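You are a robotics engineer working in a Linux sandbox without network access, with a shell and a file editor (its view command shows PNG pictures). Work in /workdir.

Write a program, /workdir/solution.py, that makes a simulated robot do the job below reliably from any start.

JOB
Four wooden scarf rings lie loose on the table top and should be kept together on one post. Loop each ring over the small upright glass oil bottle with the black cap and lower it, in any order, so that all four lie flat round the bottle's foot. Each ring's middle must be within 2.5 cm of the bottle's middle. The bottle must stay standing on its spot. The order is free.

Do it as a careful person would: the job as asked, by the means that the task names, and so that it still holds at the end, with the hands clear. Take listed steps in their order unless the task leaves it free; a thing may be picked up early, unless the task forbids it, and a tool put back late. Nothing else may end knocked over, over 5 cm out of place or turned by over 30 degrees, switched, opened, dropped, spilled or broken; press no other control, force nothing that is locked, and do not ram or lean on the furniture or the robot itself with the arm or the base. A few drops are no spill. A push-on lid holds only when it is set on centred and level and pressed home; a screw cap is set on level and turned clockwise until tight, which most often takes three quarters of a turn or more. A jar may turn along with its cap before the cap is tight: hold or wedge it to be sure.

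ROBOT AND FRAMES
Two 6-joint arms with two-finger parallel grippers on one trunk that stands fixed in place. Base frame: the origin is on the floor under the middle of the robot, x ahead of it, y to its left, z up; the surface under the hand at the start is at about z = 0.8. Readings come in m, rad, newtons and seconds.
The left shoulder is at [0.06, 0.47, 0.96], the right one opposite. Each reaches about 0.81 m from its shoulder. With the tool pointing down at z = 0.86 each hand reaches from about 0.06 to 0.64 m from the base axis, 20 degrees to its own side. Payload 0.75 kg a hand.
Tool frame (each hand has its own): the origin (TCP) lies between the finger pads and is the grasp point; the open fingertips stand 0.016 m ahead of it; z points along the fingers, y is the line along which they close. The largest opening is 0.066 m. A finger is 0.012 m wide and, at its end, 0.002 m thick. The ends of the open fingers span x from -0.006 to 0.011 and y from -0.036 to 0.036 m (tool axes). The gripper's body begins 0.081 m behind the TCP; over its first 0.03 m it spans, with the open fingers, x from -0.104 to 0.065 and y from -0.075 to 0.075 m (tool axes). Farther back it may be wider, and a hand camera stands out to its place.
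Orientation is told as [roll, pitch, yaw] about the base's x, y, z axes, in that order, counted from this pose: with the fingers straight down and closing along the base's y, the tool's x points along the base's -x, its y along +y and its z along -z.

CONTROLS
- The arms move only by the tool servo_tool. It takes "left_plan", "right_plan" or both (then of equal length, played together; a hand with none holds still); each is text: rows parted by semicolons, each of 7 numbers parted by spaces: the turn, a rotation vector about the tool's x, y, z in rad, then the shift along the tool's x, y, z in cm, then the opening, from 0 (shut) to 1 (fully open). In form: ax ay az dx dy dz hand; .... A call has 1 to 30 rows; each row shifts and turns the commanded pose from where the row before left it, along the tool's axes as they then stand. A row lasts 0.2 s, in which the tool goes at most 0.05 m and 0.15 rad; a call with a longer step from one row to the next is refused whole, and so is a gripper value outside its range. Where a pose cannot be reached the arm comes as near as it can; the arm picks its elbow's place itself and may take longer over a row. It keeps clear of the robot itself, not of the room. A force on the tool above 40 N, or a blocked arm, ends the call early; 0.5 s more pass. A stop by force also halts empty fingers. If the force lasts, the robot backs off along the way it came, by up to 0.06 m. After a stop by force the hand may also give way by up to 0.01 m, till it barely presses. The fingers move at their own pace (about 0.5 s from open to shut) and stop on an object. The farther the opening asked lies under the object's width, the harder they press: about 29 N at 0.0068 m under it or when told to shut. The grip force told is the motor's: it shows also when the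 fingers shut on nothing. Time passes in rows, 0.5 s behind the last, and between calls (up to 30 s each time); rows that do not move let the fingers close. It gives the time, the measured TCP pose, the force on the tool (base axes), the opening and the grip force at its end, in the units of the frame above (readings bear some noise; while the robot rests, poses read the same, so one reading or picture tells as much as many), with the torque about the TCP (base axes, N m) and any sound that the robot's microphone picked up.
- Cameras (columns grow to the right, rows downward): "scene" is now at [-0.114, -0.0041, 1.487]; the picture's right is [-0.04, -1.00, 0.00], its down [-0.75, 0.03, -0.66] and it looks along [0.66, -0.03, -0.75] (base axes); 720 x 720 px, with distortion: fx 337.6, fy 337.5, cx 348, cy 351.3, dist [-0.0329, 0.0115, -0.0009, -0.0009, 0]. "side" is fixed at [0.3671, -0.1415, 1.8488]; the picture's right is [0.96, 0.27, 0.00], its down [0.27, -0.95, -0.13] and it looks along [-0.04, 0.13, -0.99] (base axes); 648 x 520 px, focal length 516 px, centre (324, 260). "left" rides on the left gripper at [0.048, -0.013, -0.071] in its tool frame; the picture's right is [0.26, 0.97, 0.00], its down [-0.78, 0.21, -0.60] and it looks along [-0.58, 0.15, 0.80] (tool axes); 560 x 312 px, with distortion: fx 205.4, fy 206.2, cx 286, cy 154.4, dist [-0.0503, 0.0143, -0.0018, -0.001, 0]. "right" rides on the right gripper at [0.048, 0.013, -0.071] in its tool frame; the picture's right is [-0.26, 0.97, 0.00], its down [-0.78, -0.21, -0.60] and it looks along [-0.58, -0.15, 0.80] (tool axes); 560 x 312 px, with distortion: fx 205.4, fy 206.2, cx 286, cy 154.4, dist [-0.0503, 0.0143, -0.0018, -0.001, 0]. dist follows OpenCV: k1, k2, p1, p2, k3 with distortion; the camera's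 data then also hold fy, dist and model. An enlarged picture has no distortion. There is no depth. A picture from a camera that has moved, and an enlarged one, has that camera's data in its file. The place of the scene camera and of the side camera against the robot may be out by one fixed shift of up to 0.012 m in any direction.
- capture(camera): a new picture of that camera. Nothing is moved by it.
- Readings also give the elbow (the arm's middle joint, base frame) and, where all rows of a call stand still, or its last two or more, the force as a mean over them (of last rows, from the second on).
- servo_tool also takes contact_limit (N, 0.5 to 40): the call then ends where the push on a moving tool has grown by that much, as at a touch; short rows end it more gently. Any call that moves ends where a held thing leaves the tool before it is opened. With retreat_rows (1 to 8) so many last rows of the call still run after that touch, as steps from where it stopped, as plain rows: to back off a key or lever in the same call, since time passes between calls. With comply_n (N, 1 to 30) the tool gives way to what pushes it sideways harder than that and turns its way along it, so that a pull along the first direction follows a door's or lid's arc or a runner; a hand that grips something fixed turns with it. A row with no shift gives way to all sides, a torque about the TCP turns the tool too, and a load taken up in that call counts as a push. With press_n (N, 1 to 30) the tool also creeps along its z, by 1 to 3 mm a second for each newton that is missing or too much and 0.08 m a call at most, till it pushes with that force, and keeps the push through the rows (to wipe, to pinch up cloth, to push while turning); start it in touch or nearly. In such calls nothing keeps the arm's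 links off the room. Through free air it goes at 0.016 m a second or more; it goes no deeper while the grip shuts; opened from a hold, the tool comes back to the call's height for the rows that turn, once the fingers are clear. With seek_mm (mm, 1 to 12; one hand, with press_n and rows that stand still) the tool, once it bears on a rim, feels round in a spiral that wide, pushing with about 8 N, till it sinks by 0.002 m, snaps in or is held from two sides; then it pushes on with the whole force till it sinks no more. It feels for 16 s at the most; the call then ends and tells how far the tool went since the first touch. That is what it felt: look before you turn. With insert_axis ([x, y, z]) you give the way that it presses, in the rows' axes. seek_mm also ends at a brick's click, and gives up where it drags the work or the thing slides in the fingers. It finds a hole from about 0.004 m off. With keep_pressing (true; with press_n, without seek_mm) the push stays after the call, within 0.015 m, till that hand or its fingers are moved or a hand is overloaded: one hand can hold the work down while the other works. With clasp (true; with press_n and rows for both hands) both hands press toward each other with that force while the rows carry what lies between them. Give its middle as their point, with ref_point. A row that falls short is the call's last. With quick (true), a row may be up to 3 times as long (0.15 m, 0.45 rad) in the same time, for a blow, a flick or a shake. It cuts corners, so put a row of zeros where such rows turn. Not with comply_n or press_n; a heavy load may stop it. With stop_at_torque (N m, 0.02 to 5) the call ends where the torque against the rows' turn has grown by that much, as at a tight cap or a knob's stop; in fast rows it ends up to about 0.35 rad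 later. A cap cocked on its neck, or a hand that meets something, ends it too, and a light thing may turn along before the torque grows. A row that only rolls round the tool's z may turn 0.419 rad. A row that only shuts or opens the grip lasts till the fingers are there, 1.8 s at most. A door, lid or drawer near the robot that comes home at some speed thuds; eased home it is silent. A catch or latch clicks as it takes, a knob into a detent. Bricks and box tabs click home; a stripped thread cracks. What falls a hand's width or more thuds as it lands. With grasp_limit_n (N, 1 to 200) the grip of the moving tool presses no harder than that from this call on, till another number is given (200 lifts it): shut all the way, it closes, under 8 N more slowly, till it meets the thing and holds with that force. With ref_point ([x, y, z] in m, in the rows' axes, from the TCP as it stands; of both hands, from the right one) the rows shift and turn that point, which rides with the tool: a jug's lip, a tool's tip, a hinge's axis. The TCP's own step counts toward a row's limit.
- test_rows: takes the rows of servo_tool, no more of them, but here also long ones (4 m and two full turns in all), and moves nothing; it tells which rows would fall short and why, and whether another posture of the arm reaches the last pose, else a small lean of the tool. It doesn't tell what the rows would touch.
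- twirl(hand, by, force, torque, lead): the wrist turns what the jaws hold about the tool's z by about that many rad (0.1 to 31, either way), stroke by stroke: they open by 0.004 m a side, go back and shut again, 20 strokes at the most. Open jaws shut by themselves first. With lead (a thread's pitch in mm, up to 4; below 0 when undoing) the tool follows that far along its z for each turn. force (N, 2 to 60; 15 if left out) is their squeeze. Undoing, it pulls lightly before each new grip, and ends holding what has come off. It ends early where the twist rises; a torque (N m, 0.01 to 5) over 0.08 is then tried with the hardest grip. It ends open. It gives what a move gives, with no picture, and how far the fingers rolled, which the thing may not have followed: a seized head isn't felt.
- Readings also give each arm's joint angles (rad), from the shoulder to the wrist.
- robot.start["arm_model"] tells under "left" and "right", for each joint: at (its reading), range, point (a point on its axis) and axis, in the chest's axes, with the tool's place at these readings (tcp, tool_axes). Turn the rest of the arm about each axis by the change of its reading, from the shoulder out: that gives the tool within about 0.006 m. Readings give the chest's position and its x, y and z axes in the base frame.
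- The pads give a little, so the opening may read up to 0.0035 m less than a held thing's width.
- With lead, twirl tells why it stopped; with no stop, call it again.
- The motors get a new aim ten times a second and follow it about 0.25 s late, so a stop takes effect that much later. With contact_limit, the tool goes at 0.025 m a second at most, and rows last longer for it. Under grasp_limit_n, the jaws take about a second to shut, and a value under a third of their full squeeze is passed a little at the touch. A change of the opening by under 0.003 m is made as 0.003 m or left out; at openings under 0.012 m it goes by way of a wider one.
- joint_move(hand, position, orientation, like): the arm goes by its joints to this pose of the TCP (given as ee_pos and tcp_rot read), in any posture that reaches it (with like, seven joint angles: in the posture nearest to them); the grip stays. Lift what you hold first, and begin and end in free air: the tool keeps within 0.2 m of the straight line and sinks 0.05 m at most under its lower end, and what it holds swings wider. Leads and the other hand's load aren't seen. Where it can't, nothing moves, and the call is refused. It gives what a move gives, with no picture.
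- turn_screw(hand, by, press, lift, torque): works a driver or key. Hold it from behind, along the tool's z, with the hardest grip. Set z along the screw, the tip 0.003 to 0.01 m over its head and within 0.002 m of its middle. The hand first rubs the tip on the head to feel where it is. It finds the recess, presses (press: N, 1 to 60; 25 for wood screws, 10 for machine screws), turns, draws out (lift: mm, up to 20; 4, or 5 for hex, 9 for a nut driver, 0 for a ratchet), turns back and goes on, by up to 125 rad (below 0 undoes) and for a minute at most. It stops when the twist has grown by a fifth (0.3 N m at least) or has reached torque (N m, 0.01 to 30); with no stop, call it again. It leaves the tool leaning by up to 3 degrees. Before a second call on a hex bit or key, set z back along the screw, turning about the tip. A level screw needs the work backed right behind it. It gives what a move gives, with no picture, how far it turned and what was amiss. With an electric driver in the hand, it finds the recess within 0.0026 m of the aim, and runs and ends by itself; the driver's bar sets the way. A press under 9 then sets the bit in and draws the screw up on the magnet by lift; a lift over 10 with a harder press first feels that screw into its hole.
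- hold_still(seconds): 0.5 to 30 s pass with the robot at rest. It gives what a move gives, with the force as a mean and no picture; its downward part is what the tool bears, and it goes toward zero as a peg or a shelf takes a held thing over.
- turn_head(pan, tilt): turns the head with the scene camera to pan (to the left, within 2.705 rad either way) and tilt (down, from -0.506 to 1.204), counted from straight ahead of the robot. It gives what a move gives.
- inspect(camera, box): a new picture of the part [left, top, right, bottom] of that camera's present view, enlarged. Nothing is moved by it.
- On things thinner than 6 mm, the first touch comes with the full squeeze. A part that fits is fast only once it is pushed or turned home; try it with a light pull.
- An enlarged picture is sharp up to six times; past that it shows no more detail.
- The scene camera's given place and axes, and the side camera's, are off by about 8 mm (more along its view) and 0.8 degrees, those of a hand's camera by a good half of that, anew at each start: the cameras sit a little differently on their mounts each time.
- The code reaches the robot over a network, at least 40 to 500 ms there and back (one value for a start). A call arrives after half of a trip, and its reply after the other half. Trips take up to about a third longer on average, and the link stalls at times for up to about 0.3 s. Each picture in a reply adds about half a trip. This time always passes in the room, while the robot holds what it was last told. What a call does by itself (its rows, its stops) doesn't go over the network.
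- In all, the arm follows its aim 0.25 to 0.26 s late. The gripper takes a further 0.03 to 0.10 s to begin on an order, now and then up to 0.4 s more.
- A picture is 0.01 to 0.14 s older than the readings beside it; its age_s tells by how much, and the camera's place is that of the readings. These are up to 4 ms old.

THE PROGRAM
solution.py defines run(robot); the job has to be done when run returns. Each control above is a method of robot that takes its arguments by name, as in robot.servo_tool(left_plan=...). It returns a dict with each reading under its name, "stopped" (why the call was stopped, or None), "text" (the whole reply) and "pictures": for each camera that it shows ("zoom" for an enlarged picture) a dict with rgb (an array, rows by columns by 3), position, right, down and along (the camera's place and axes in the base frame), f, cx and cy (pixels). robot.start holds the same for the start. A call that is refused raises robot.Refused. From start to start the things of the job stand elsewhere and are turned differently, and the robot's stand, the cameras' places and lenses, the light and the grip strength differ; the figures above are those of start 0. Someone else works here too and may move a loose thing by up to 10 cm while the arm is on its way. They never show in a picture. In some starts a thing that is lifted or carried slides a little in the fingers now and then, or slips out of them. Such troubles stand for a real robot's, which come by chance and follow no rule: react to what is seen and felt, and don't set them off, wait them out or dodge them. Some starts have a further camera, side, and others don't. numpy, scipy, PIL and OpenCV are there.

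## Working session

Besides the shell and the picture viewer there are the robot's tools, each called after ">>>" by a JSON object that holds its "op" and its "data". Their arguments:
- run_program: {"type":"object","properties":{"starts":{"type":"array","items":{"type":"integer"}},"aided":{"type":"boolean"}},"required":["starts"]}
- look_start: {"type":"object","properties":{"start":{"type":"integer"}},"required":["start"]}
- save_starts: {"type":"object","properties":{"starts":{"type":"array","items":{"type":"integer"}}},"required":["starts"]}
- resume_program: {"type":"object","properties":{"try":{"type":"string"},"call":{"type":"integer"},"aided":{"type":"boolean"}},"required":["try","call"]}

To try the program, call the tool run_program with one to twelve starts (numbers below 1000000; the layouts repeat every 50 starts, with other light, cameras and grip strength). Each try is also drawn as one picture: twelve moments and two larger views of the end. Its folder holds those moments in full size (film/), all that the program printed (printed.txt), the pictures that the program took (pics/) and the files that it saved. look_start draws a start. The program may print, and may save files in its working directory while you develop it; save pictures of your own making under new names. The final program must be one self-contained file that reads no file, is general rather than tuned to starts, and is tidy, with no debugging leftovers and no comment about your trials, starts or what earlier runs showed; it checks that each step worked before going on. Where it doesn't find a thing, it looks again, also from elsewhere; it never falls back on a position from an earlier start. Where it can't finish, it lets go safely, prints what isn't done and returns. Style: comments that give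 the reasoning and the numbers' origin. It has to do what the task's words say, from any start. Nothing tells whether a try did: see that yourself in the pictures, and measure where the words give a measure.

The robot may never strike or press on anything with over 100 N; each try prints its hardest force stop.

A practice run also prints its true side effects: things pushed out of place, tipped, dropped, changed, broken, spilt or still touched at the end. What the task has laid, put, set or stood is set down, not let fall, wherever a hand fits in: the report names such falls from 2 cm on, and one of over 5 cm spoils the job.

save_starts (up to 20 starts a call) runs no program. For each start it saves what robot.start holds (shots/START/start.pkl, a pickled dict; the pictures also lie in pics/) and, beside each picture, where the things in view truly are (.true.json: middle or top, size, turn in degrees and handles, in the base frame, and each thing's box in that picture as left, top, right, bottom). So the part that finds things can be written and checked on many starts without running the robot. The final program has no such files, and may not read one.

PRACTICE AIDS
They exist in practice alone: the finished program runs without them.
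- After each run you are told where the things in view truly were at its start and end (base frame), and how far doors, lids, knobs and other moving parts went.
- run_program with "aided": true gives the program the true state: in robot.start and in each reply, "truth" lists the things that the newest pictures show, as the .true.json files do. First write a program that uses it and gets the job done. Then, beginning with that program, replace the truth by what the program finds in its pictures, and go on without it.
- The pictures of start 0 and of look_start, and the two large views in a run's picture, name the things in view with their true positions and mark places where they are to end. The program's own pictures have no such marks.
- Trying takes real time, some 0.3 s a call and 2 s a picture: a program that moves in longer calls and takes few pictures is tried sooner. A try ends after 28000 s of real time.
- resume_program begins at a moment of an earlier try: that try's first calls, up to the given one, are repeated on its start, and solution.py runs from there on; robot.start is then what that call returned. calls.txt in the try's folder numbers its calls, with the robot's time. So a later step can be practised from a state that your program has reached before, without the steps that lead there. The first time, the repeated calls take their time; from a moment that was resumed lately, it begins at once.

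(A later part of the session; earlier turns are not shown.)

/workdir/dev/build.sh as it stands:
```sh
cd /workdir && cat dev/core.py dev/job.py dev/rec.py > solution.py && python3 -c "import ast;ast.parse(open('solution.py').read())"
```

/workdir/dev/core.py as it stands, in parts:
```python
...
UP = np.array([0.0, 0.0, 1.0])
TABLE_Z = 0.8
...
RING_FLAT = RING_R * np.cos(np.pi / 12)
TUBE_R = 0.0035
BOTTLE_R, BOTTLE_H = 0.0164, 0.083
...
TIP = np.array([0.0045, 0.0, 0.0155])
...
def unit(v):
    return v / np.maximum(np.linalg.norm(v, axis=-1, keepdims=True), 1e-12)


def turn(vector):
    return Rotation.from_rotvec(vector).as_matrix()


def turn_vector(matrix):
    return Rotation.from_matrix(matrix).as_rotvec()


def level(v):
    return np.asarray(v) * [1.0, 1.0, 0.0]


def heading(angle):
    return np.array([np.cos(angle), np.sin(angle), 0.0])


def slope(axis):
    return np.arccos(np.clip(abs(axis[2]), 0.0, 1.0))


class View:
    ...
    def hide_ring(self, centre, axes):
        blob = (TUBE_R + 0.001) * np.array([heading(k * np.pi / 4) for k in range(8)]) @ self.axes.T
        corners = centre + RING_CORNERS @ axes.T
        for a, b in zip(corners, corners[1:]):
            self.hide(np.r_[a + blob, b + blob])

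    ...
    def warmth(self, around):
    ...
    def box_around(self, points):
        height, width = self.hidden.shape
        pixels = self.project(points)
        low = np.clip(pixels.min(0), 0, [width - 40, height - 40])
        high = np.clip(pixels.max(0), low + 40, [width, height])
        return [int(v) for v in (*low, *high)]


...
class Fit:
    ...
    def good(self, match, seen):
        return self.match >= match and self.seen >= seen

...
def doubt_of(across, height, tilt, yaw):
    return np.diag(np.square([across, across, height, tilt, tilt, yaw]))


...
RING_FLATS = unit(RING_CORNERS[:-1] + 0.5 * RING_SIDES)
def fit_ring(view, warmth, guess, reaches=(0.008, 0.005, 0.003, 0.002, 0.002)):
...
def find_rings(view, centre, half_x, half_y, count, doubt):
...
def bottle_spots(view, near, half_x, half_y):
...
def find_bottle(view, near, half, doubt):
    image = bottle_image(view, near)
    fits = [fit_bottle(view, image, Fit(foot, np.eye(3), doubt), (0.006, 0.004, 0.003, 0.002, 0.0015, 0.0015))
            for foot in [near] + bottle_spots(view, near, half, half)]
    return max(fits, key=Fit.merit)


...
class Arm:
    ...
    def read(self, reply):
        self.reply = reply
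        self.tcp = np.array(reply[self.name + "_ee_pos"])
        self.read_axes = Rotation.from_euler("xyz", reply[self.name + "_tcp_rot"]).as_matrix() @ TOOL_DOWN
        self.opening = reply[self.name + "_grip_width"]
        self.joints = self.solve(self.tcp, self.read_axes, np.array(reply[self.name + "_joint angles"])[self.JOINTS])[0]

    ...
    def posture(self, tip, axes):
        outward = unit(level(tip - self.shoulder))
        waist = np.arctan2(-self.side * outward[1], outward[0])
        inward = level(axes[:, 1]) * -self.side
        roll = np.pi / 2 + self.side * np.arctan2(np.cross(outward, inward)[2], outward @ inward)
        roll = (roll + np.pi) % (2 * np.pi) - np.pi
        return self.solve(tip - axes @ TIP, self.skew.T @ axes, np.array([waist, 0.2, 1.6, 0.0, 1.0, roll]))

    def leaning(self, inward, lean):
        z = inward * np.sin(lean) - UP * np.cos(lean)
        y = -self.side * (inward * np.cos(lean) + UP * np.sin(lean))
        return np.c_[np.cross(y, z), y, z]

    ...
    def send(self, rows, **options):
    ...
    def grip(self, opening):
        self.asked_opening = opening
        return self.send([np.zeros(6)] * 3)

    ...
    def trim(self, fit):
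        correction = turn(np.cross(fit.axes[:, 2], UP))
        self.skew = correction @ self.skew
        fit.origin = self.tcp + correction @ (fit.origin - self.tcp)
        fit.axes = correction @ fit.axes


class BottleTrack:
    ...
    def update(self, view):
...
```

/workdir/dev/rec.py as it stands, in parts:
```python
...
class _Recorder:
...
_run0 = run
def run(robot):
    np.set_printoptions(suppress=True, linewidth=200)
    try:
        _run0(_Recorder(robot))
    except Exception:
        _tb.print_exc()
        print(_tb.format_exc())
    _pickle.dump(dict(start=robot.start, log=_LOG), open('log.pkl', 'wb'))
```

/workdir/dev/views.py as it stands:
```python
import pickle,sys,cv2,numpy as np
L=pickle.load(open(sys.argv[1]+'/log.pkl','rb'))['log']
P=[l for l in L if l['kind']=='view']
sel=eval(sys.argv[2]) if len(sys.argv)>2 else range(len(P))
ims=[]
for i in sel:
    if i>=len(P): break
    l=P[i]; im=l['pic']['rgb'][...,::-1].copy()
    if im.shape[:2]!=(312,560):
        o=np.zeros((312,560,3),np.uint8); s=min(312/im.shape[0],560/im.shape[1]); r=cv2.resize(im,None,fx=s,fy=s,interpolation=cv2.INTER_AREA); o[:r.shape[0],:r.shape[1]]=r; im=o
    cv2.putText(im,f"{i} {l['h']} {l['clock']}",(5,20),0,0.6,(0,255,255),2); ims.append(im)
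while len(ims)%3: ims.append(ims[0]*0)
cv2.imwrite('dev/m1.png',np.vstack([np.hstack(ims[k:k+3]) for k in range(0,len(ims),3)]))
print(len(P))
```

```bash
cd /workdir && cat > dev/job.py <<'EOF'


RINGS = 4
PICK_LEAN = np.radians(15)
PLACE_LEANS = np.radians([24, 28, 32])
PICK_OPENING, RELEASE_OPENING = 0.018, 0.012
CARRY_Z = TABLE_Z + BOTTLE_H + 0.035
AREA = (np.array([0.45, 0.0, TABLE_Z]), 300, 540)
HAND_BOXES = [((-0.104, -0.075, -0.25), (0.075, 0.075, -0.06)), ((-0.028, -0.04, -0.06), (0.032, 0.04, -0.03)),
              ((-0.016, -0.028, -0.03), (0.02, 0.028, -0.005)), ((-0.008, -0.018, -0.005), (0.015, 0.018, TIP[2]))]


class Setback(Exception):
    pass


def at_height(point, z):
    return level(point) + z * UP


def gap(a, b):
    return np.linalg.norm(level(a - b))


def hand_clearance(tip, axes, foot):
    points = (foot + np.outer([0.02, 0.045, 0.07], UP) - tip) @ axes + TIP
    return min(np.linalg.norm(points - np.clip(points, *box), axis=1).min() for box in HAND_BOXES) - BOTTLE_R


def comfort(arm, tip, axes):
    margins = []
    for z in (TABLE_Z, CARRY_Z):
        joints, reached = arm.posture(at_height(tip, z), axes)
        if not reached:
            return -1.0
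        margins += [(joints[2] - 0.55) / 2, joints[4] - 0.1, *(joints - arm.limits[:, 0]), *(arm.limits[:, 1] - joints)]
    return min(margins)


def plan_pick(arm, centre, directions, feet):
    towards = unit(level(centre - arm.shoulder))
    options = []
    for inward in directions:
        axes, tube = arm.leaning(inward, PICK_LEAN), centre - RING_FLAT * inward
        room = min(hand_clearance(tube + rise * UP, axes, foot) for rise in (0, 0.02, 0.04, 0.06) for foot in feet)
        ease = comfort(arm, tube, axes) if room > 0.003 else -1.0
        if ease > 0:
            options.append((min(ease, 0.2) + 20 * min(room, 0.035) + 0.2 * inward @ towards, inward))
    return max(options, key=lambda option: option[0], default=(None, None))


def plan_place(arm, foot):
    towards = unit(level(foot - arm.shoulder))
    for lean in PLACE_LEANS:
        axes = arm.leaning(towards, lean)
        if comfort(arm, foot - RING_FLAT * towards, axes) > 0:
            return axes
    return None


def rise(arm):
    if arm.tip[2] < CARRY_Z - 0.012:
        arm.move(at_height(arm.tip, CARRY_Z))


def park(arm):
    rise(arm)
    arm.move(arm.shoulder + [0.32, 0.0, 0.07], arm.leaning(heading(0.0), PICK_LEAN), pace=0.04, far=True)


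class Scene:
    def __init__(self, robot):
        self.robot = robot
        self.foot, self.rings = None, []
        self.errors = []

    def error(self):
        return np.median(self.errors, axis=0) if self.errors else np.zeros(3)

    def zoom(self, whole, at):
        box = whole.box_around(at + 0.08 * np.r_[whole.axes.T[:2], -whole.axes.T[:2]])
        return View(self.robot.inspect(camera="scene", box=box)["pictures"]["zoom"])

    def survey(self):
        whole = View(self.robot.capture(camera="scene")["pictures"]["scene"])
        known = [] if self.foot is None else [self.foot]
        self.foot, self.rings = None, []
        for spot in known + bottle_spots(whole, *AREA):
            fit = find_bottle(self.zoom(whole, spot + 0.04 * UP), spot, 30, doubt_of(0.02, 0.001, 0.01, 0.001))
            print('  scene bottle', fit.origin.round(4), round(fit.match, 2), round(fit.seen, 2))  # dev
            if fit.good(0.45, 0.5):
                self.foot = fit.origin
                break
        doubt = doubt_of(0.01, 0.001, 0.05, 0.2)
        for ring in find_rings(whole, AREA[0] + TUBE_R * UP, *AREA[1:], RINGS + 4, doubt):
            if self.foot is not None and gap(ring.origin, self.foot) < 0.03:
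                continue
            if 0.15 < ring.match < 0.7:
                closer = find_rings(self.zoom(whole, ring.origin), ring.origin, 10, 10, 1, doubt)
                print('  scene ring zoomed', ring.origin.round(4), round(ring.match, 2), [round(r.match, 2) for r in closer])  # dev
                ring = max(closer + [ring], key=Fit.merit)
            if ring.good(0.5, 0.5) and all(gap(ring.origin, other) > 0.01 for other in self.rings):
                print('  scene ring', ring.origin.round(4), round(ring.match, 2), round(ring.seen, 2))  # dev
                self.rings.append(ring.origin)


class Held:
    def __init__(self, arm, ring):
        self.arm = arm
        self.note(ring)

    def note(self, ring):
        self.offset, self.turned = (ring.origin - self.arm.tip) @ self.arm.axes, self.arm.axes.T @ ring.axes

    def pose(self):
        return self.arm.tip + self.arm.axes @ self.offset, self.arm.axes @ self.turned

    def move(self, tip, axes=None, **options):
        stopped = self.arm.move(tip, axes, **options)
        if not holds(self.arm):
            raise Setback("the ring slipped out of the fingers")
        return stopped

    def look(self):
        view = self.arm.look()
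        centre, axes = self.pose()
        fit = fit_ring(view, view.warmth(at_height(centre, TABLE_Z)), Fit(centre, axes, doubt_of(0.004, 0.004, 0.1, 0.1)))
        print('  held', self.arm.opening, (self.offset * 1000).round(1), ((fit.origin - centre) @ self.arm.axes * 1000).round(1), np.degrees(turn_vector(axes.T @ fit.axes)).round(1), round(fit.match, 2), round(fit.seen, 2))  # dev
        self.seen = fit.good(0.85, 0.25)
        if self.seen:
            self.note(fit)
        view.hide_ring(*self.pose())
        return view


def holds(arm):
    return arm.asked_opening == 0 and 0.003 < arm.opening < 0.012


def pick(arm, scene, seen_at, inward):
    centre = seen_at + scene.error()
    arm.move(at_height(centre - RING_FLAT * inward, CARRY_Z), arm.leaning(inward, PICK_LEAN), PICK_OPENING,
             pace=0.04, far=True)
    rings = [r for r in find_rings(arm.look(), centre, 45, 45, 2, doubt_of(0.02, 0.02, 0.08, 0.2)) if r.good(0.6, 0.4)]
    if not rings:
        raise Setback("the ring is not where it was seen")
    ring = min(rings, key=lambda r: gap(r.origin, centre))
    error = ring.origin - seen_at
    inward = plan_pick(arm, ring.origin, unit(level(RING_FLATS @ ring.axes.T)), [scene.foot + scene.error(), scene.foot + error])[1]
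    scene.errors.append(error)
    if inward is None:
        raise Setback("the ring cannot be reached from here")
    for height in (0.06, 0.025, 0.009, 0.009, 0.009, None):
        flats = unit(level(RING_FLATS @ ring.axes.T))
        inward = flats[(flats @ inward).argmax()]
        axes, tube = arm.leaning(inward, PICK_LEAN), ring.origin - RING_FLAT * inward
        off = (tube - arm.tip) @ axes
        print('  ring', ring.origin.round(4), round(ring.match, 2), round(ring.seen, 2), (off * 1000).round(1))  # dev
        if off[2] < 0.014 and np.hypot(*off[:2]) < 0.003:
            break
        if height is None:
            raise Setback("the fingers do not come to rest over the ring")
        arm.move(tube - axes[:, 2] * min(height, 0.025) + UP * max(height - 0.025, 0), axes, pace=0.02)
        view = arm.look()
        ring = fit_ring(view, view.warmth(ring.origin), Fit(ring.origin, ring.axes, doubt_of(0.01, 0.01, 0.05, 0.2)))
        if not ring.good(0.6, 0.3):
            raise Setback("the ring was moved")
        arm.trim(ring)
    arm.move(tube + axes[:, 2] * 0.003, axes, pace=0.004)
    arm.asked_opening = 0.0
    arm.send([np.r_[0, 0, 0, -0.15 * arm.axes[2]]] + [np.zeros(6)] * 4)
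    held = Held(arm, ring)
    held.table_z = ring.origin[2] - TUBE_R
    held.move(at_height(arm.tip, CARRY_Z))
    held.look()
    return held


def release(arm):
    arm.grip(RELEASE_OPENING)
    arm.move(arm.tip - 0.03 * arm.axes[:, 2], pace=0.01)
    rise(arm)


def place(arm, held, scene, axes, below):
    foot = scene.foot + scene.error()
    towards = unit(level(axes[:, 2]))
    for aside in (-0.06 * towards - 0.03 * axes[:, 0], -0.10 * towards, -0.05 * axes[:, 0]):
        held.move(at_height(foot + aside - axes @ held.offset, CARRY_Z), axes, pace=0.03, far=True)
        fit = find_bottle(held.look(), foot, 60, doubt_of(0.02, 0.01, 0.03, 0.06))
        print('  found', fit.origin.round(4), round(fit.match, 2), round(fit.seen, 2))  # dev
        if fit.good(0.55, 0.5):
            break
    else:
        raise Setback("the bottle is not where it was seen")
    bottle = BottleTrack(arm, fit)
    seat = (2 * below + 1) * TUBE_R
    for height in (0.115, 0.097, 0.068, max(0.04, seat + 0.02), seat + 0.011):
        for _ in range(3):
            held.move(at_height(bottle.foot - axes @ held.offset, bottle.foot[2] + height - 0.003), axes, pace=0.012)
            fit = bottle.update(held.look())
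            off = held.pose()[0] - bottle.foot
            print('  bottle', bottle.foot.round(4), round(fit.match, 2), round(fit.seen, 2), 'ring off', (off * 1000).round(1))  # dev
            if gap(off, 0) < 0.004 or height > 0.1:
                break
    held.move(at_height(bottle.foot - axes @ held.offset, bottle.foot[2] + seat + 0.001), axes, pace=0.005)
    print('  release at', ((held.pose()[0] - bottle.foot) * 1000).round(1), ((arm.tip - bottle.foot) * 1000).round(1))  # dev
    release(arm)
    view = arm.look()
    fit = bottle.update(view)
    tries = [fit_ring(view, view.warmth(bottle.foot), Fit(bottle.foot + seat * UP, turn(UP * yaw), doubt_of(0.004, 0.003, 0.1, 0.2))) for yaw in np.radians([0, 10, 20])]
    top = max(tries, key=Fit.merit)
    print('  after', round(fit.match, 2), 'top', ((top.origin - bottle.foot) * 1000).round(1), np.degrees(slope(top.axes[:, 2])).round(1), round(top.match, 2), round(top.seen, 2))  # dev


def set_down(arm, held, scene):
    foot = scene.foot + scene.error()
    spots = [foot - reach * heading(angle) for reach in (0.13, 0.17) for angle in np.linspace(-0.8, 0.8, 9)]
    options = []
    for spot in spots:
        inward = unit(level(spot - arm.shoulder))
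        axes = arm.leaning(inward, PICK_LEAN)
        if comfort(arm, spot - RING_FLAT * inward, axes) > 0 and hand_clearance(spot - RING_FLAT * inward, axes, foot) > 0.03:
            room = min([0.11] + [gap(spot, ring + scene.error()) for ring in scene.rings])
            options.append((room - 0.1 * abs(spot[1]), spot, axes))
    _, spot, axes = max(options, key=lambda option: option[0])
    rise(arm)
    tip = spot - axes @ held.offset
    held.move(at_height(tip, CARRY_Z), axes, pace=0.03, far=True)
    held.move(at_height(tip, held.table_z + 0.025), axes)
    held.move(at_height(tip, held.table_z + 0.014), axes, pace=0.006)
    arm.move(at_height(tip, held.table_z - 0.006), axes, pace=0.003, contact_limit=6)
    release(arm)


def choose(arms, scene):
    options = []
    foot = scene.foot + scene.error()
    for arm in arms:
        axes = plan_place(arm, foot)
        for ring in scene.rings:
            merit, inward = plan_pick(arm, ring + scene.error(), RING_FLATS, [foot])
            if inward is not None:
                options.append((merit - gap(ring, arm.shoulder) - (axes is None), arm, ring, inward, axes))
    return max(options, key=lambda option: option[0])[1:] if options else None


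def run(robot):
    arms = [Arm(robot, name) for name in ("left", "right")]
    for arm in arms:
        arm.asked_opening = PICK_OPENING
        park(arm)
    robot.turn_head(pan=0.0, tilt=0.85)
    scene = Scene(robot)
    for _ in range(14):
        scene.survey()
        if not scene.rings or scene.foot is None:
            break
        choice = choose(arms, scene)
        if choice is None:
            print('no arm')
            break
        arm, ring, inward, axes = choice
        print('== ring', ring.round(3), arm.name, axes is not None)  # dev
        held = None
        try:
            held = pick(arm, scene, ring, inward)
            if axes is None:
                set_down(arm, held, scene)
            else:
                place(arm, held, scene, axes, max(RINGS - len(scene.rings), 0))
        except Setback as setback:
            print("Setback:", setback)
            if holds(arm) and held:
                set_down(arm, held, scene)
        park(arm)
EOF
python3 - <<'EOF'
s=open('/workdir/dev/rec.py').read()
s=s.replace("""    _pickle.dump(""","""    try:
        r = robot.capture(camera='scene')
        for t in r.get('truth') or []:
            if 'ring' in t['name'] or 'bottle' in t['name']:
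                print('TRUE', t['name'], t['centre'], t['tilt'])
    except Exception:
        print(_tb.format_exc())
    _pickle.dump(""")
s=s.replace("""    try:
        _run0(_Recorder(robot))""","""    import builtins, io
    _out = io.StringIO(); _p = builtins.print
    def quiet(*a, **k):
        _p(*a, **k, file=_out)
        if str(a[0])[:1] != ' ':
            _p(*a, **k)
    globals()['print'] = quiet
    try:
        _run0(_Recorder(robot))""")
s+="    open('full.txt', 'w').write(_out.getvalue())\n"
open('/workdir/dev/rec.py','w').write(s)
EOF
sh dev/build.sh
```

```text
(no output)
```

>>> {"op": "run_program", "data": {"starts": [0,1,2,3], "aided": true}}

```text
start 0: the program ran to its end; ended at 221 s after 172 calls; force stops 0; side effects: none; picture: runs/010_start0/film.png
truly, at the start (base frame, m): wooden scarf ring middle [0.418, 0.232, 0.803], turned -87.0 degrees; sorting table top [0.805, 0.375, 0.8], turned -90.0 degrees; wooden scarf ring middle [0.487, -0.313, 0.803], turned 115.0 degrees; wooden scarf ring middle [0.27, -0.044, 0.803], turned 6.0 degrees; wooden scarf ring middle [0.295, 0.117, 0.803], turned -43.0 degrees; lid middle [0.475, -0.03, 0.874], turned -90.0 degrees; oil dropper bottle middle [0.475, -0.03, 0.84], turned -90.0 degrees
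truly, at the end (base frame, m): wooden scarf ring middle [0.477, -0.031, 0.803], turned -98.0 degrees; sorting table top [0.805, 0.375, 0.8], turned -90.0 degrees; wooden scarf ring middle [0.476, -0.028, 0.81], turned 119.0 degrees; wooden scarf ring middle [0.477, -0.029, 0.817], turned 0.0 degrees; wooden scarf ring middle [0.477, -0.027, 0.824], turned -39.0 degrees; square scarf middle [0.717, 0.59, 0.814], its own corners [[0.471, 0.833, 0.814], [0.477, 0.352, 0.814], [0.962, 0.344, 0.815], [0.965, 0.838, 0.814]], 97% lying open; pressing mat middle [0.717, 0.59, 0.806], turned -90.0 degrees
truly, parts that move: right table drawer slides from 0 (shut) to 300 (open) mm: 0 at the start, 0 to 0 on the way, 0 at the end
== ring [0.309 0.106 0.804] left True
Setback: the bottle is not where it was seen
== ring [0.435 0.22  0.804] left True
== ring [ 0.497 -0.33   0.803] right True
== ring [ 0.282 -0.056  0.804] right True
== ring [0.376 0.01  0.803] left True
TRUE wooden scarf ring [0.477, -0.031, 0.803] 0
TRUE wooden scarf ring [0.476, -0.028, 0.81] 0
TRUE wooden scarf ring [0.477, -0.029, 0.817] 0
TRUE wooden scarf ring [0.477, -0.027, 0.824] 0

start 1: the program ran to its end; ended at 273 s after 166 calls; force stops 0; side effects: none; picture: runs/010_start1/film.png
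truly, at the start (base frame, m): wooden scarf ring middle [0.425, 0.079, 0.803], turned 135.0 degrees; sorting table top [0.805, 0.375, 0.8], turned -90.0 degrees; wooden scarf ring middle [0.473, -0.299, 0.803], turned 124.0 degrees; wooden scarf ring middle [0.265, -0.139, 0.803], turned -70.0 degrees; wooden scarf ring middle [0.259, 0.08, 0.803], turned -144.0 degrees; lid middle [0.475, -0.03, 0.874], turned -90.0 degrees; oil dropper bottle middle [0.475, -0.03, 0.84], turned -90.0 degrees; right table drawer middle [0.388, -0.162, 0.676], slid to 0.0 (shut 0.0, open 0.3)
truly, at the end (base frame, m): wooden scarf ring middle [0.48, -0.033, 0.817], turned 145.0 degrees; sorting table top [0.805, 0.375, 0.8], turned -90.0 degrees; wooden scarf ring middle [0.478, -0.031, 0.81], turned 150.0 degrees; wooden scarf ring middle [0.483, -0.03, 0.824], turned -88.0 degrees; wooden scarf ring middle [0.477, -0.033, 0.803], turned -127.0 degrees; middle table drawer middle [0.388, 0.375, 0.676], slid to 0.0 (shut 0.0, open 0.3); square scarf middle [0.717, 0.59, 0.814], its own corners [[0.471, 0.833, 0.814], [0.477, 0.352, 0.814], [0.962, 0.344, 0.815], [0.965, 0.838, 0.814]], 97% lying open; pressing mat middle [0.717, 0.59, 0.806], turned -90.0 degrees
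truly, parts that move: right table drawer slides from 0 (shut) to 300 (open) mm: 0 at the start, 0 to 0 on the way, 0 at the end; middle table drawer slides from 0 (shut) to 300 (open) mm: 0 at the start, 0 to 0 on the way, 0 at the end
== ring [ 0.269 -0.129  0.803] right True
Setback: the bottle is not where it was seen
== ring [0.265 0.092 0.804] left True
== ring [ 0.475 -0.289  0.803] right True
== ring [0.434 0.09  0.803] left True
== ring [ 0.371 -0.028  0.803] right True
TRUE wooden scarf ring [0.48, -0.033, 0.817] 0
TRUE wooden scarf ring [0.478, -0.031, 0.81] 0
TRUE wooden scarf ring [0.483, -0.03, 0.824] 0
TRUE wooden scarf ring [0.477, -0.033, 0.803] 0

start 2: the program ran to its end; ended at 168 s after 142 calls; force stops 0; side effects: none; picture: runs/010_start2/film.png
truly, at the start (base frame, m): wooden scarf ring middle [0.47, 0.246, 0.803], turned -91.0 degrees; sorting table top [0.805, 0.425, 0.8], turned -90.0 degrees; wooden scarf ring middle [0.456, -0.101, 0.803], turned 161.0 degrees; wooden scarf ring middle [0.247, -0.006, 0.803], turned -22.0 degrees; wooden scarf ring middle [0.34, 0.215, 0.803], turned -114.0 degrees; lid middle [0.475, 0.02, 0.874], turned -90.0 degrees; oil dropper bottle middle [0.475, 0.02, 0.84], turned -90.0 degrees; right table drawer middle [0.388, -0.112, 0.676], slid to 0.0 (shut 0.0, open 0.3); middle table drawer middle [0.389, 0.425, 0.676], slid to 0.0 (shut 0.0, open 0.3)
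truly, at the end (base frame, m): wooden scarf ring middle [0.476, 0.018, 0.81], turned -125.0 degrees; sorting table top [0.805, 0.425, 0.8], turned -90.0 degrees; wooden scarf ring middle [0.478, 0.022, 0.824], turned 151.0 degrees; wooden scarf ring middle [0.478, 0.021, 0.817], turned -30.0 degrees; wooden scarf ring middle [0.477, 0.019, 0.803], turned -125.0 degrees; middle table drawer middle [0.389, 0.425, 0.676], slid to 0.0 (shut 0.0, open 0.3); square scarf middle [0.718, 0.64, 0.814], its own corners [[0.471, 0.883, 0.814], [0.477, 0.402, 0.814], [0.963, 0.393, 0.815], [0.965, 0.888, 0.814]], 97% lying open
truly, parts that move: right table drawer slides from 0 (shut) to 300 (open) mm: 0 at the start, 0 to 0 on the way, 0 at the end; middle table drawer slides from 0 (shut) to 300 (open) mm: 0 at the start, 0 to 0 on the way, 0 at the end
== ring [0.323 0.217 0.803] left True
== ring [0.454 0.249 0.803] left True
== ring [ 0.231 -0.006  0.804] right True
== ring [ 0.441 -0.1    0.803] right True
TRUE wooden scarf ring [0.476, 0.018, 0.81] 0
TRUE wooden scarf ring [0.478, 0.022, 0.824] 0
TRUE wooden scarf ring [0.478, 0.021, 0.817] 0
TRUE wooden scarf ring [0.477, 0.019, 0.803] 0

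start 3: the program ran to its end; ended at 191 s after 138 calls; force stops 0; side effects: none; picture: runs/010_start3/film.png
truly, at the start (base frame, m): wooden scarf ring middle [0.4, 0.282, 0.803], turned 56.0 degrees; sorting table top [0.805, 0.475, 0.8], turned -90.0 degrees; wooden scarf ring middle [0.409, -0.088, 0.803], turned -128.0 degrees; wooden scarf ring middle [0.236, 0.029, 0.803], turned 55.0 degrees; wooden scarf ring middle [0.274, 0.139, 0.803], turned -95.0 degrees; lid middle [0.475, 0.07, 0.874], turned -90.0 degrees; oil dropper bottle middle [0.475, 0.07, 0.84], turned -90.0 degrees; right table drawer middle [0.388, -0.062, 0.676], slid to 0.0 (shut 0.0, open 0.3)
truly, at the end (base frame, m): wooden scarf ring middle [0.475, 0.071, 0.803], turned 27.0 degrees; sorting table top [0.805, 0.475, 0.8], turned -90.0 degrees; wooden scarf ring middle [0.478, 0.071, 0.824], turned -109.0 degrees; wooden scarf ring middle [0.478, 0.068, 0.817], turned 90.0 degrees; wooden scarf ring middle [0.476, 0.071, 0.81], turned -91.0 degrees; middle table drawer middle [0.388, 0.475, 0.676], slid to 0.0 (shut 0.0, open 0.3)
truly, parts that move: right table drawer slides from 0 (shut) to 300 (open) mm: 0 at the start, 0 to 0 on the way, 0 at the end; middle table drawer slides from 0 (shut) to 300 (open) mm: 0 at the start, 0 to 0 on the way, 0 at the end
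== ring [0.397 0.279 0.803] left True
== ring [0.27  0.138 0.803] left True
== ring [0.232 0.029 0.803] left True
== ring [ 0.402 -0.089  0.803] right True
TRUE wooden scarf ring [0.475, 0.071, 0.803] 0
TRUE wooden scarf ring [0.478, 0.071, 0.824] 0
TRUE wooden scarf ring [0.478, 0.068, 0.817] 0
TRUE wooden scarf ring [0.476, 0.071, 0.81] 0
```

```bash
cd /workdir; for s in 0 1; do cut -c1-140 runs/010_start$s/full.txt | sed -n 1,42p; done; python3 dev/views.py runs/010_start0 "[4,5,6,7]"; cp dev/m1.png dev/m2.png;  python3 dev/views.py runs/010_start1 "[4,5,6,7]"; python3 -c "
import cv2,numpy as np
cv2.imwrite('dev/m1.png',np.vstack([cv2.imread('dev/m2.png'),cv2.imread('dev/m1.png')]))"
```

```text
      4.6 left to [0.38 0.47 1.03] err [-2.4  0.1 -3.2] [-0.8  0.3 -0.3] q [-0.03 -0.31  1.98  0.02  1.22  1.53] F [10.6, -1.3, 4.9] w 0.018
      9.3 right to [ 0.38 -0.47  1.03] err [-1.   0.5 -2.5] [1.  0.5 0.1] q [-0.03 -0.31  1.97  0.03  1.22  1.53] F [1.0, 0.9, 7.7] w 0.0176
  scene bottle [ 0.4888 -0.0445  0.8002] 0.93 1.0
  scene ring [0.3088 0.106  0.8036] 0.92 1.0
  scene ring [ 0.2816 -0.0555  0.8035] 0.93 1.0
  scene ring [0.4348 0.2201 0.8035] 0.89 1.0
  scene ring [ 0.4971 -0.3305  0.8034] 0.86 1.0
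== ring [0.309 0.106 0.804] left True
     15.4 left to [0.2898 0.125  0.918 ] err [ 5.6  2.3 -4.7] [ 0.8 -0.1  0.6] q [ 0.99  0.11  1.91 -0.08  0.88  1.83] F [-6.7, 12.1, -0.7] 
  ring [0.2989 0.1197 0.8038] 0.99 1.0 [  0.4  46.2 101.1]
     17.6 left to [0.2835 0.1492 0.8629] err [ 0.1 -1.1  1.7] [ 0.3  0.  -0.3] q [0.93 0.13 2.08 0.06 0.69 1.36] F [0.7, -2.5, 7.1] w 0.0181
  ring [0.2912 0.1167 0.8026] 1.0 0.9 [ 7.3 11.7 61.3]
     19.3 left to [0.2758 0.1462 0.8267] err [0.6 0.3 0.7] [-0.1  0.1 -0. ] q [ 0.97  0.19  2.14 -0.    0.54  1.45] F [3.3, -1.6, 6.0] w 0.0
  ring [0.29   0.1147 0.8025] 1.0 0.65 [ 2.4 -1.  26.1]
     20.9 left to [0.2766 0.1406 0.8112] err [-0.7  0.2 -0.7] [ 0.1 -0.3  0.1] q [ 0.99  0.25  2.14 -0.03  0.49  1.48] F [-5.7, 10.9, 3.6] w
  ring [0.2903 0.1141 0.8026] 1.0 0.58 [-0.7 -1.3  8.5]
     22.7 left to [0.2784 0.1373 0.7997] err [-0.3  0.2  2.7] [-0.2 -0.2  0.1] q [ 0.98  0.28  2.13 -0.03  0.47  1.48] F [-8.9, 12.6, 9.5] w
     26.6 left to [0.2792 0.1357 0.918 ] err [-0.4  1.  -6.2] [ 0.7  0.2 -0.2] q [ 0.98  0.05  1.99 -0.02  0.83  1.46] F [-0.5, 0.9, -10.5] 
  held 0.006 [  0.  -23.6   5.9] [ 0.7 -1.5  0. ] [ 0.3 -0.2 -1.3] 1.0 0.46
     29.4 left to [0.4479 0.0544 0.918 ] err [-1.7 -0.3  1.7] [ 0.   0.5 -0.2] q [ 0.82  0.48  1.37 -0.01  0.87  1.5 ] F [-13.8, 14.5, -3.6]
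  held 0.006 [  0.8 -25.1   5.9] [-0.1  0.   0.1] [ 0.  -0.2 -0.2] 1.0 0.46
  found [ 0.467  -0.0308  0.7994] 0.94 0.32
     31.3 left to [0.3992 0.0659 0.918 ] err [ 1.1  0.1 -2.4] [-0.1  0.   0.3] q [ 0.88  0.35  1.59 -0.06  0.77  1.6 ] F [12.4, -15.5, -0.4]
  held 0.006 [  0.6 -25.1   6. ] [ 0. -0.  0.] [ 0.2  0.1 -0.2] 1.0 0.46
  found [ 0.4664 -0.0359  0.7969] 0.87 0.38
     34.0 left to [0.5016 0.0211 0.918 ] err [-0.5 -1.8 -0.2] [0.1 0.1 0.3] q [ 0.79  0.72  0.95 -0.01  1.04  1.48] F [-19.1, 18.2, -2.7] w 
  held 0.006 [  0.6 -25.1   6. ] [-0.1  0.   0.1] [ 0.2 -0.1 -0.1] 1.0 0.46
  found [ 0.4712 -0.0272  0.7996] 0.82 0.41
Setback: the bottle is not where it was seen
     36.7 left to [0.3454 0.0416 0.918 ] err [-0.1  1.5  0.4] [-0.1 -0.4 -0.3] q [ 0.99  0.39  1.48 -0.06  1.    1.59] F [9.3, -13.9, -2.4] 
     38.8 left to [0.3454 0.0416 0.8241] err [-1.3  2.2  0.8] [ 0.  -0.1 -0.4] q [ 0.99  0.52  1.61 -0.06  0.75  1.6 ] F [1.5, -2.7, 5.3] w 
     40.6 left to [0.3454 0.0416 0.8131] err [ 1.6 -0.4  0.5] [ 0.2 -0.1  0.2] q [ 0.99  0.55  1.59 -0.07  0.73  1.62] F [-7.7, 12.9, 2.7] w
     42.1 left to [0.3454 0.0416 0.7931] err [ 0.1 -0.1 13.8] [0.4 0.4 0.4] q [ 0.99  0.56  1.59 -0.07  0.73  1.62] F [-0.3, -1.3, -3.1] w 0
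     45.4 left to [0.3401 0.0496 0.8356] err [ 2.  -1.2  5.7] [-0.3 -0.6  0.2] q [ 0.99  0.49  1.6  -0.06  0.8   1.62] F [10.3, -14.1, -6.0]
     47.4 left to [0.3421 0.0483 0.918 ] err [-1.5  0.1 -0.7] [ 0.   0.1 -0.5] q [ 0.99  0.38  1.5  -0.05  1.01  1.59] F [-1.0, 0.4, -8.8] w
     51.1 left to [0.38 0.47 1.03] err [-2.5 -0.3 -2.2] [-1.2  0.5  0.3] q [-0.02 -0.34  2.    0.    1.18  1.56] F [-1.7, -2.2, -9.5] w 0.01
  scene bottle [ 0.4886 -0.0445  0.8004] 0.93 1.0
  scene ring [ 0.2815 -0.0555  0.8035] 0.92 1.0
  scene ring [0.3764 0.0106 0.8035] 0.87 1.0
  scene ring [0.4348 0.2202 0.8036] 0.89 1.0
  scene ring [ 0.4971 -0.3305  0.8034] 0.88 1.0
== ring [0.435 0.22  0.804] left True
      4.8 left to [0.38   0.4699 1.03  ] err [-2.2  0.9 -4.8] [-1.2  0.5 -0.1] q [-0.04 -0.31  1.98  0.03  1.22  1.53] F [12.3, -1.1, 5.8] w
      9.8 right to [ 0.38   -0.4701  1.03  ] err [-0.5  0.6 -2.9] [0.7 0.8 0.3] q [-0.03 -0.3   1.97  0.02  1.23  1.54] F [-9.5, 2.6, -4.3] 
  scene bottle [ 0.4826 -0.0196  0.8003] 0.79 0.96
  scene ring [ 0.269  -0.1293  0.8034] 0.92 1.0
  scene ring [0.2655 0.0916 0.8037] 0.89 1.0
  scene ring [0.4339 0.0903 0.8035] 0.87 1.0
  scene ring [ 0.4755 -0.2894  0.8033] 0.79 1.0
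== ring [ 0.269 -0.129  0.803] right True
     17.6 right to [ 0.25   -0.1483  0.918 ] err [ 1.6 -1.5 -3.3] [-0.8 -0.1 -0.5] q [ 1.07 -0.02  2.07 -0.11  0.86  1.92] F [-4.3, -11.3, 0
  ring [ 0.2747 -0.1392  0.8046] 0.96 1.0 [-18.1 -37.3 104. ]
     21.2 right to [ 0.2635 -0.1706  0.8638] err [ 2.2  1.7 -1.3] [-0.1 -0.4  0.3] q [0.92 0.06 2.18 0.12 0.66 1.16] F [0.2, 2.5, 5.9] w 0.0
  ring [ 0.2594 -0.1366  0.8018] 0.94 1.0 [ 14.7 -14.4  59.5]
     23.7 right to [ 0.2491 -0.1683  0.826 ] err [1.  0.2 1.1] [ 0.3  0.1 -0.3] q [ 1.    0.12  2.25 -0.04  0.52  1.34] F [-0.2, -2.3, 4.4] 
  ring [ 0.2577 -0.1334  0.8029] 0.99 0.77 [ 3.6  2.1 25.5]
     25.9 right to [ 0.2486 -0.1612  0.8116] err [-0.5 -0.2 -0.1] [-0.2 -0.   0.1] q [ 1.02  0.17  2.25 -0.05  0.47  1.37] F [2.2, 0.8, 7.2]
  ring [ 0.2581 -0.1326  0.8021] 0.98 0.67 [-0.6  1.1 10. ]
     28.5 right to [ 0.2501 -0.1575  0.7992] err [-1.  -2.4  2.6] [-0.3 -0.1  0.2] q [ 1.02  0.2   2.25 -0.04  0.42  1.35] F [-3.4, -5.5, 25
     33.1 right to [ 0.25   -0.1581  0.918 ] err [ 0.8 -0.  -5.7] [-0.4  0.3  0.1] q [ 1.02 -0.04  2.11 -0.02  0.81  1.33] F [0.4, 1.2, -9.4
  held 0.0062 [ 0.1 26.2  5.5] [-1.1 -0.7 -0.3] [ 0.8  0.7 -2.2] 0.98 0.48
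     36.7 right to [ 0.451  -0.1116  0.918 ] err [-3.3  2.3 -1. ] [-0.2  0.7  0. ] q [ 0.75  0.35  1.59 -0.05  0.76  1.52] F [-12.3, -10.3, 
  held 0.0062 [-1.  25.6  5.2] [ 0.1  0.  -0.5] [-0.8 -0.4 -0.5] 0.96 0.48
  found [ 0.4617 -0.0267  0.7978] 0.74 0.45
     39.3 right to [ 0.4019 -0.1202  0.918 ] err [ 1.5 -2.7 -2.2] [ 0.2  0.3 -0. ] q [ 0.81  0.23  1.79 -0.09  0.68  1.6 ] F [12.1, 11.1, -0
  held 0.0062 [-0.9 25.6  4.7] [ 0.1 -0.  -0.4] [-0.6 -0.1 -0.2] 0.95 0.48
  found [ 0.4608 -0.0204  0.7949] 0.71 0.49
     42.5 right to [ 0.5069 -0.0814  0.918 ] err [ 0.7 -0.4  2.9] [-0.2 -0.1  0.1] q [ 0.71  0.55  1.25 -0.03  0.89  1.46] F [-14.2, -12.1, 
  held 0.0059 [-0.8 25.6  4.4] [ 0.1 -0.1 -0.4] [-0.4  0.3 -0.3] 0.94 0.48
  found [ 0.4692 -0.0337  0.7933] 0.55 0.72
Setback: the bottle is not where it was seen
     45.9 right to [ 0.3433 -0.0503  0.918 ] err [0.9 0.2 0.7] [ 0.  -0.6 -0. ] q [ 1.    0.36  1.53 -0.11  0.97  1.64] F [9.3, 14.4, -2.2] 
     48.3 right to [ 0.3433 -0.0503  0.8236] err [-0.1  0.1 -1.3] [ 0.1 -0.   0.1] q [ 1.    0.5   1.65 -0.13  0.72  1.67] F [-1.5, -0.4, 4.
     50.0 right to [ 0.3433 -0.0503  0.8126] err [-0.1  0.4  1. ] [0.1 0.  0.1] q [ 1.    0.52  1.65 -0.13  0.69  1.67] F [1.7, 3.0, 5.4] w 
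     52.3 right to [ 0.3433 -0.0503  0.7926] err [ 0.3 -0.1  7.8] [-0.1  0.2 -0.3] q [ 1.    0.55  1.66 -0.13  0.67  1.68] F [-3.9, -3.3, -1
     56.1 right to [ 0.3398 -0.056   0.8305] err [-0.1 -2.2 -1.2] [-0.2 -0.2 -0.1] q [ 1.    0.47  1.68 -0.13  0.72  1.68] F [8.1, 13.9, -5.
     58.5 right to [ 0.3397 -0.0582  0.918 ] err [ 0.3  0.9 -1.5] [ 0.1  0.1 -0. ] q [ 1.    0.34  1.56 -0.11  0.96  1.64] F [-0.8, 0.3, -8.
     62.5 right to [ 0.38   -0.4701  1.03  ] err [ 0.3  0.2 -1.4] [ 0.8  0.4 -0.1] q [-0.   -0.35  2.02 -0.02  1.14  1.57] F [1.9, 1.0, -7.7
  scene bottle [ 0.4823 -0.0196  0.8007] 0.8 0.95
  scene ring [0.2655 0.0917 0.8037] 0.85 1.0
  scene ring [0.434  0.0903 0.8035] 0.89 1.0
  scene ring [ 0.3713 -0.0279  0.8035] 0.88 1.0
  scene ring [ 0.4755 -0.2894  0.8033] 0.81 1.0
== ring [0.265 0.092 0.804] left True
61
58
```

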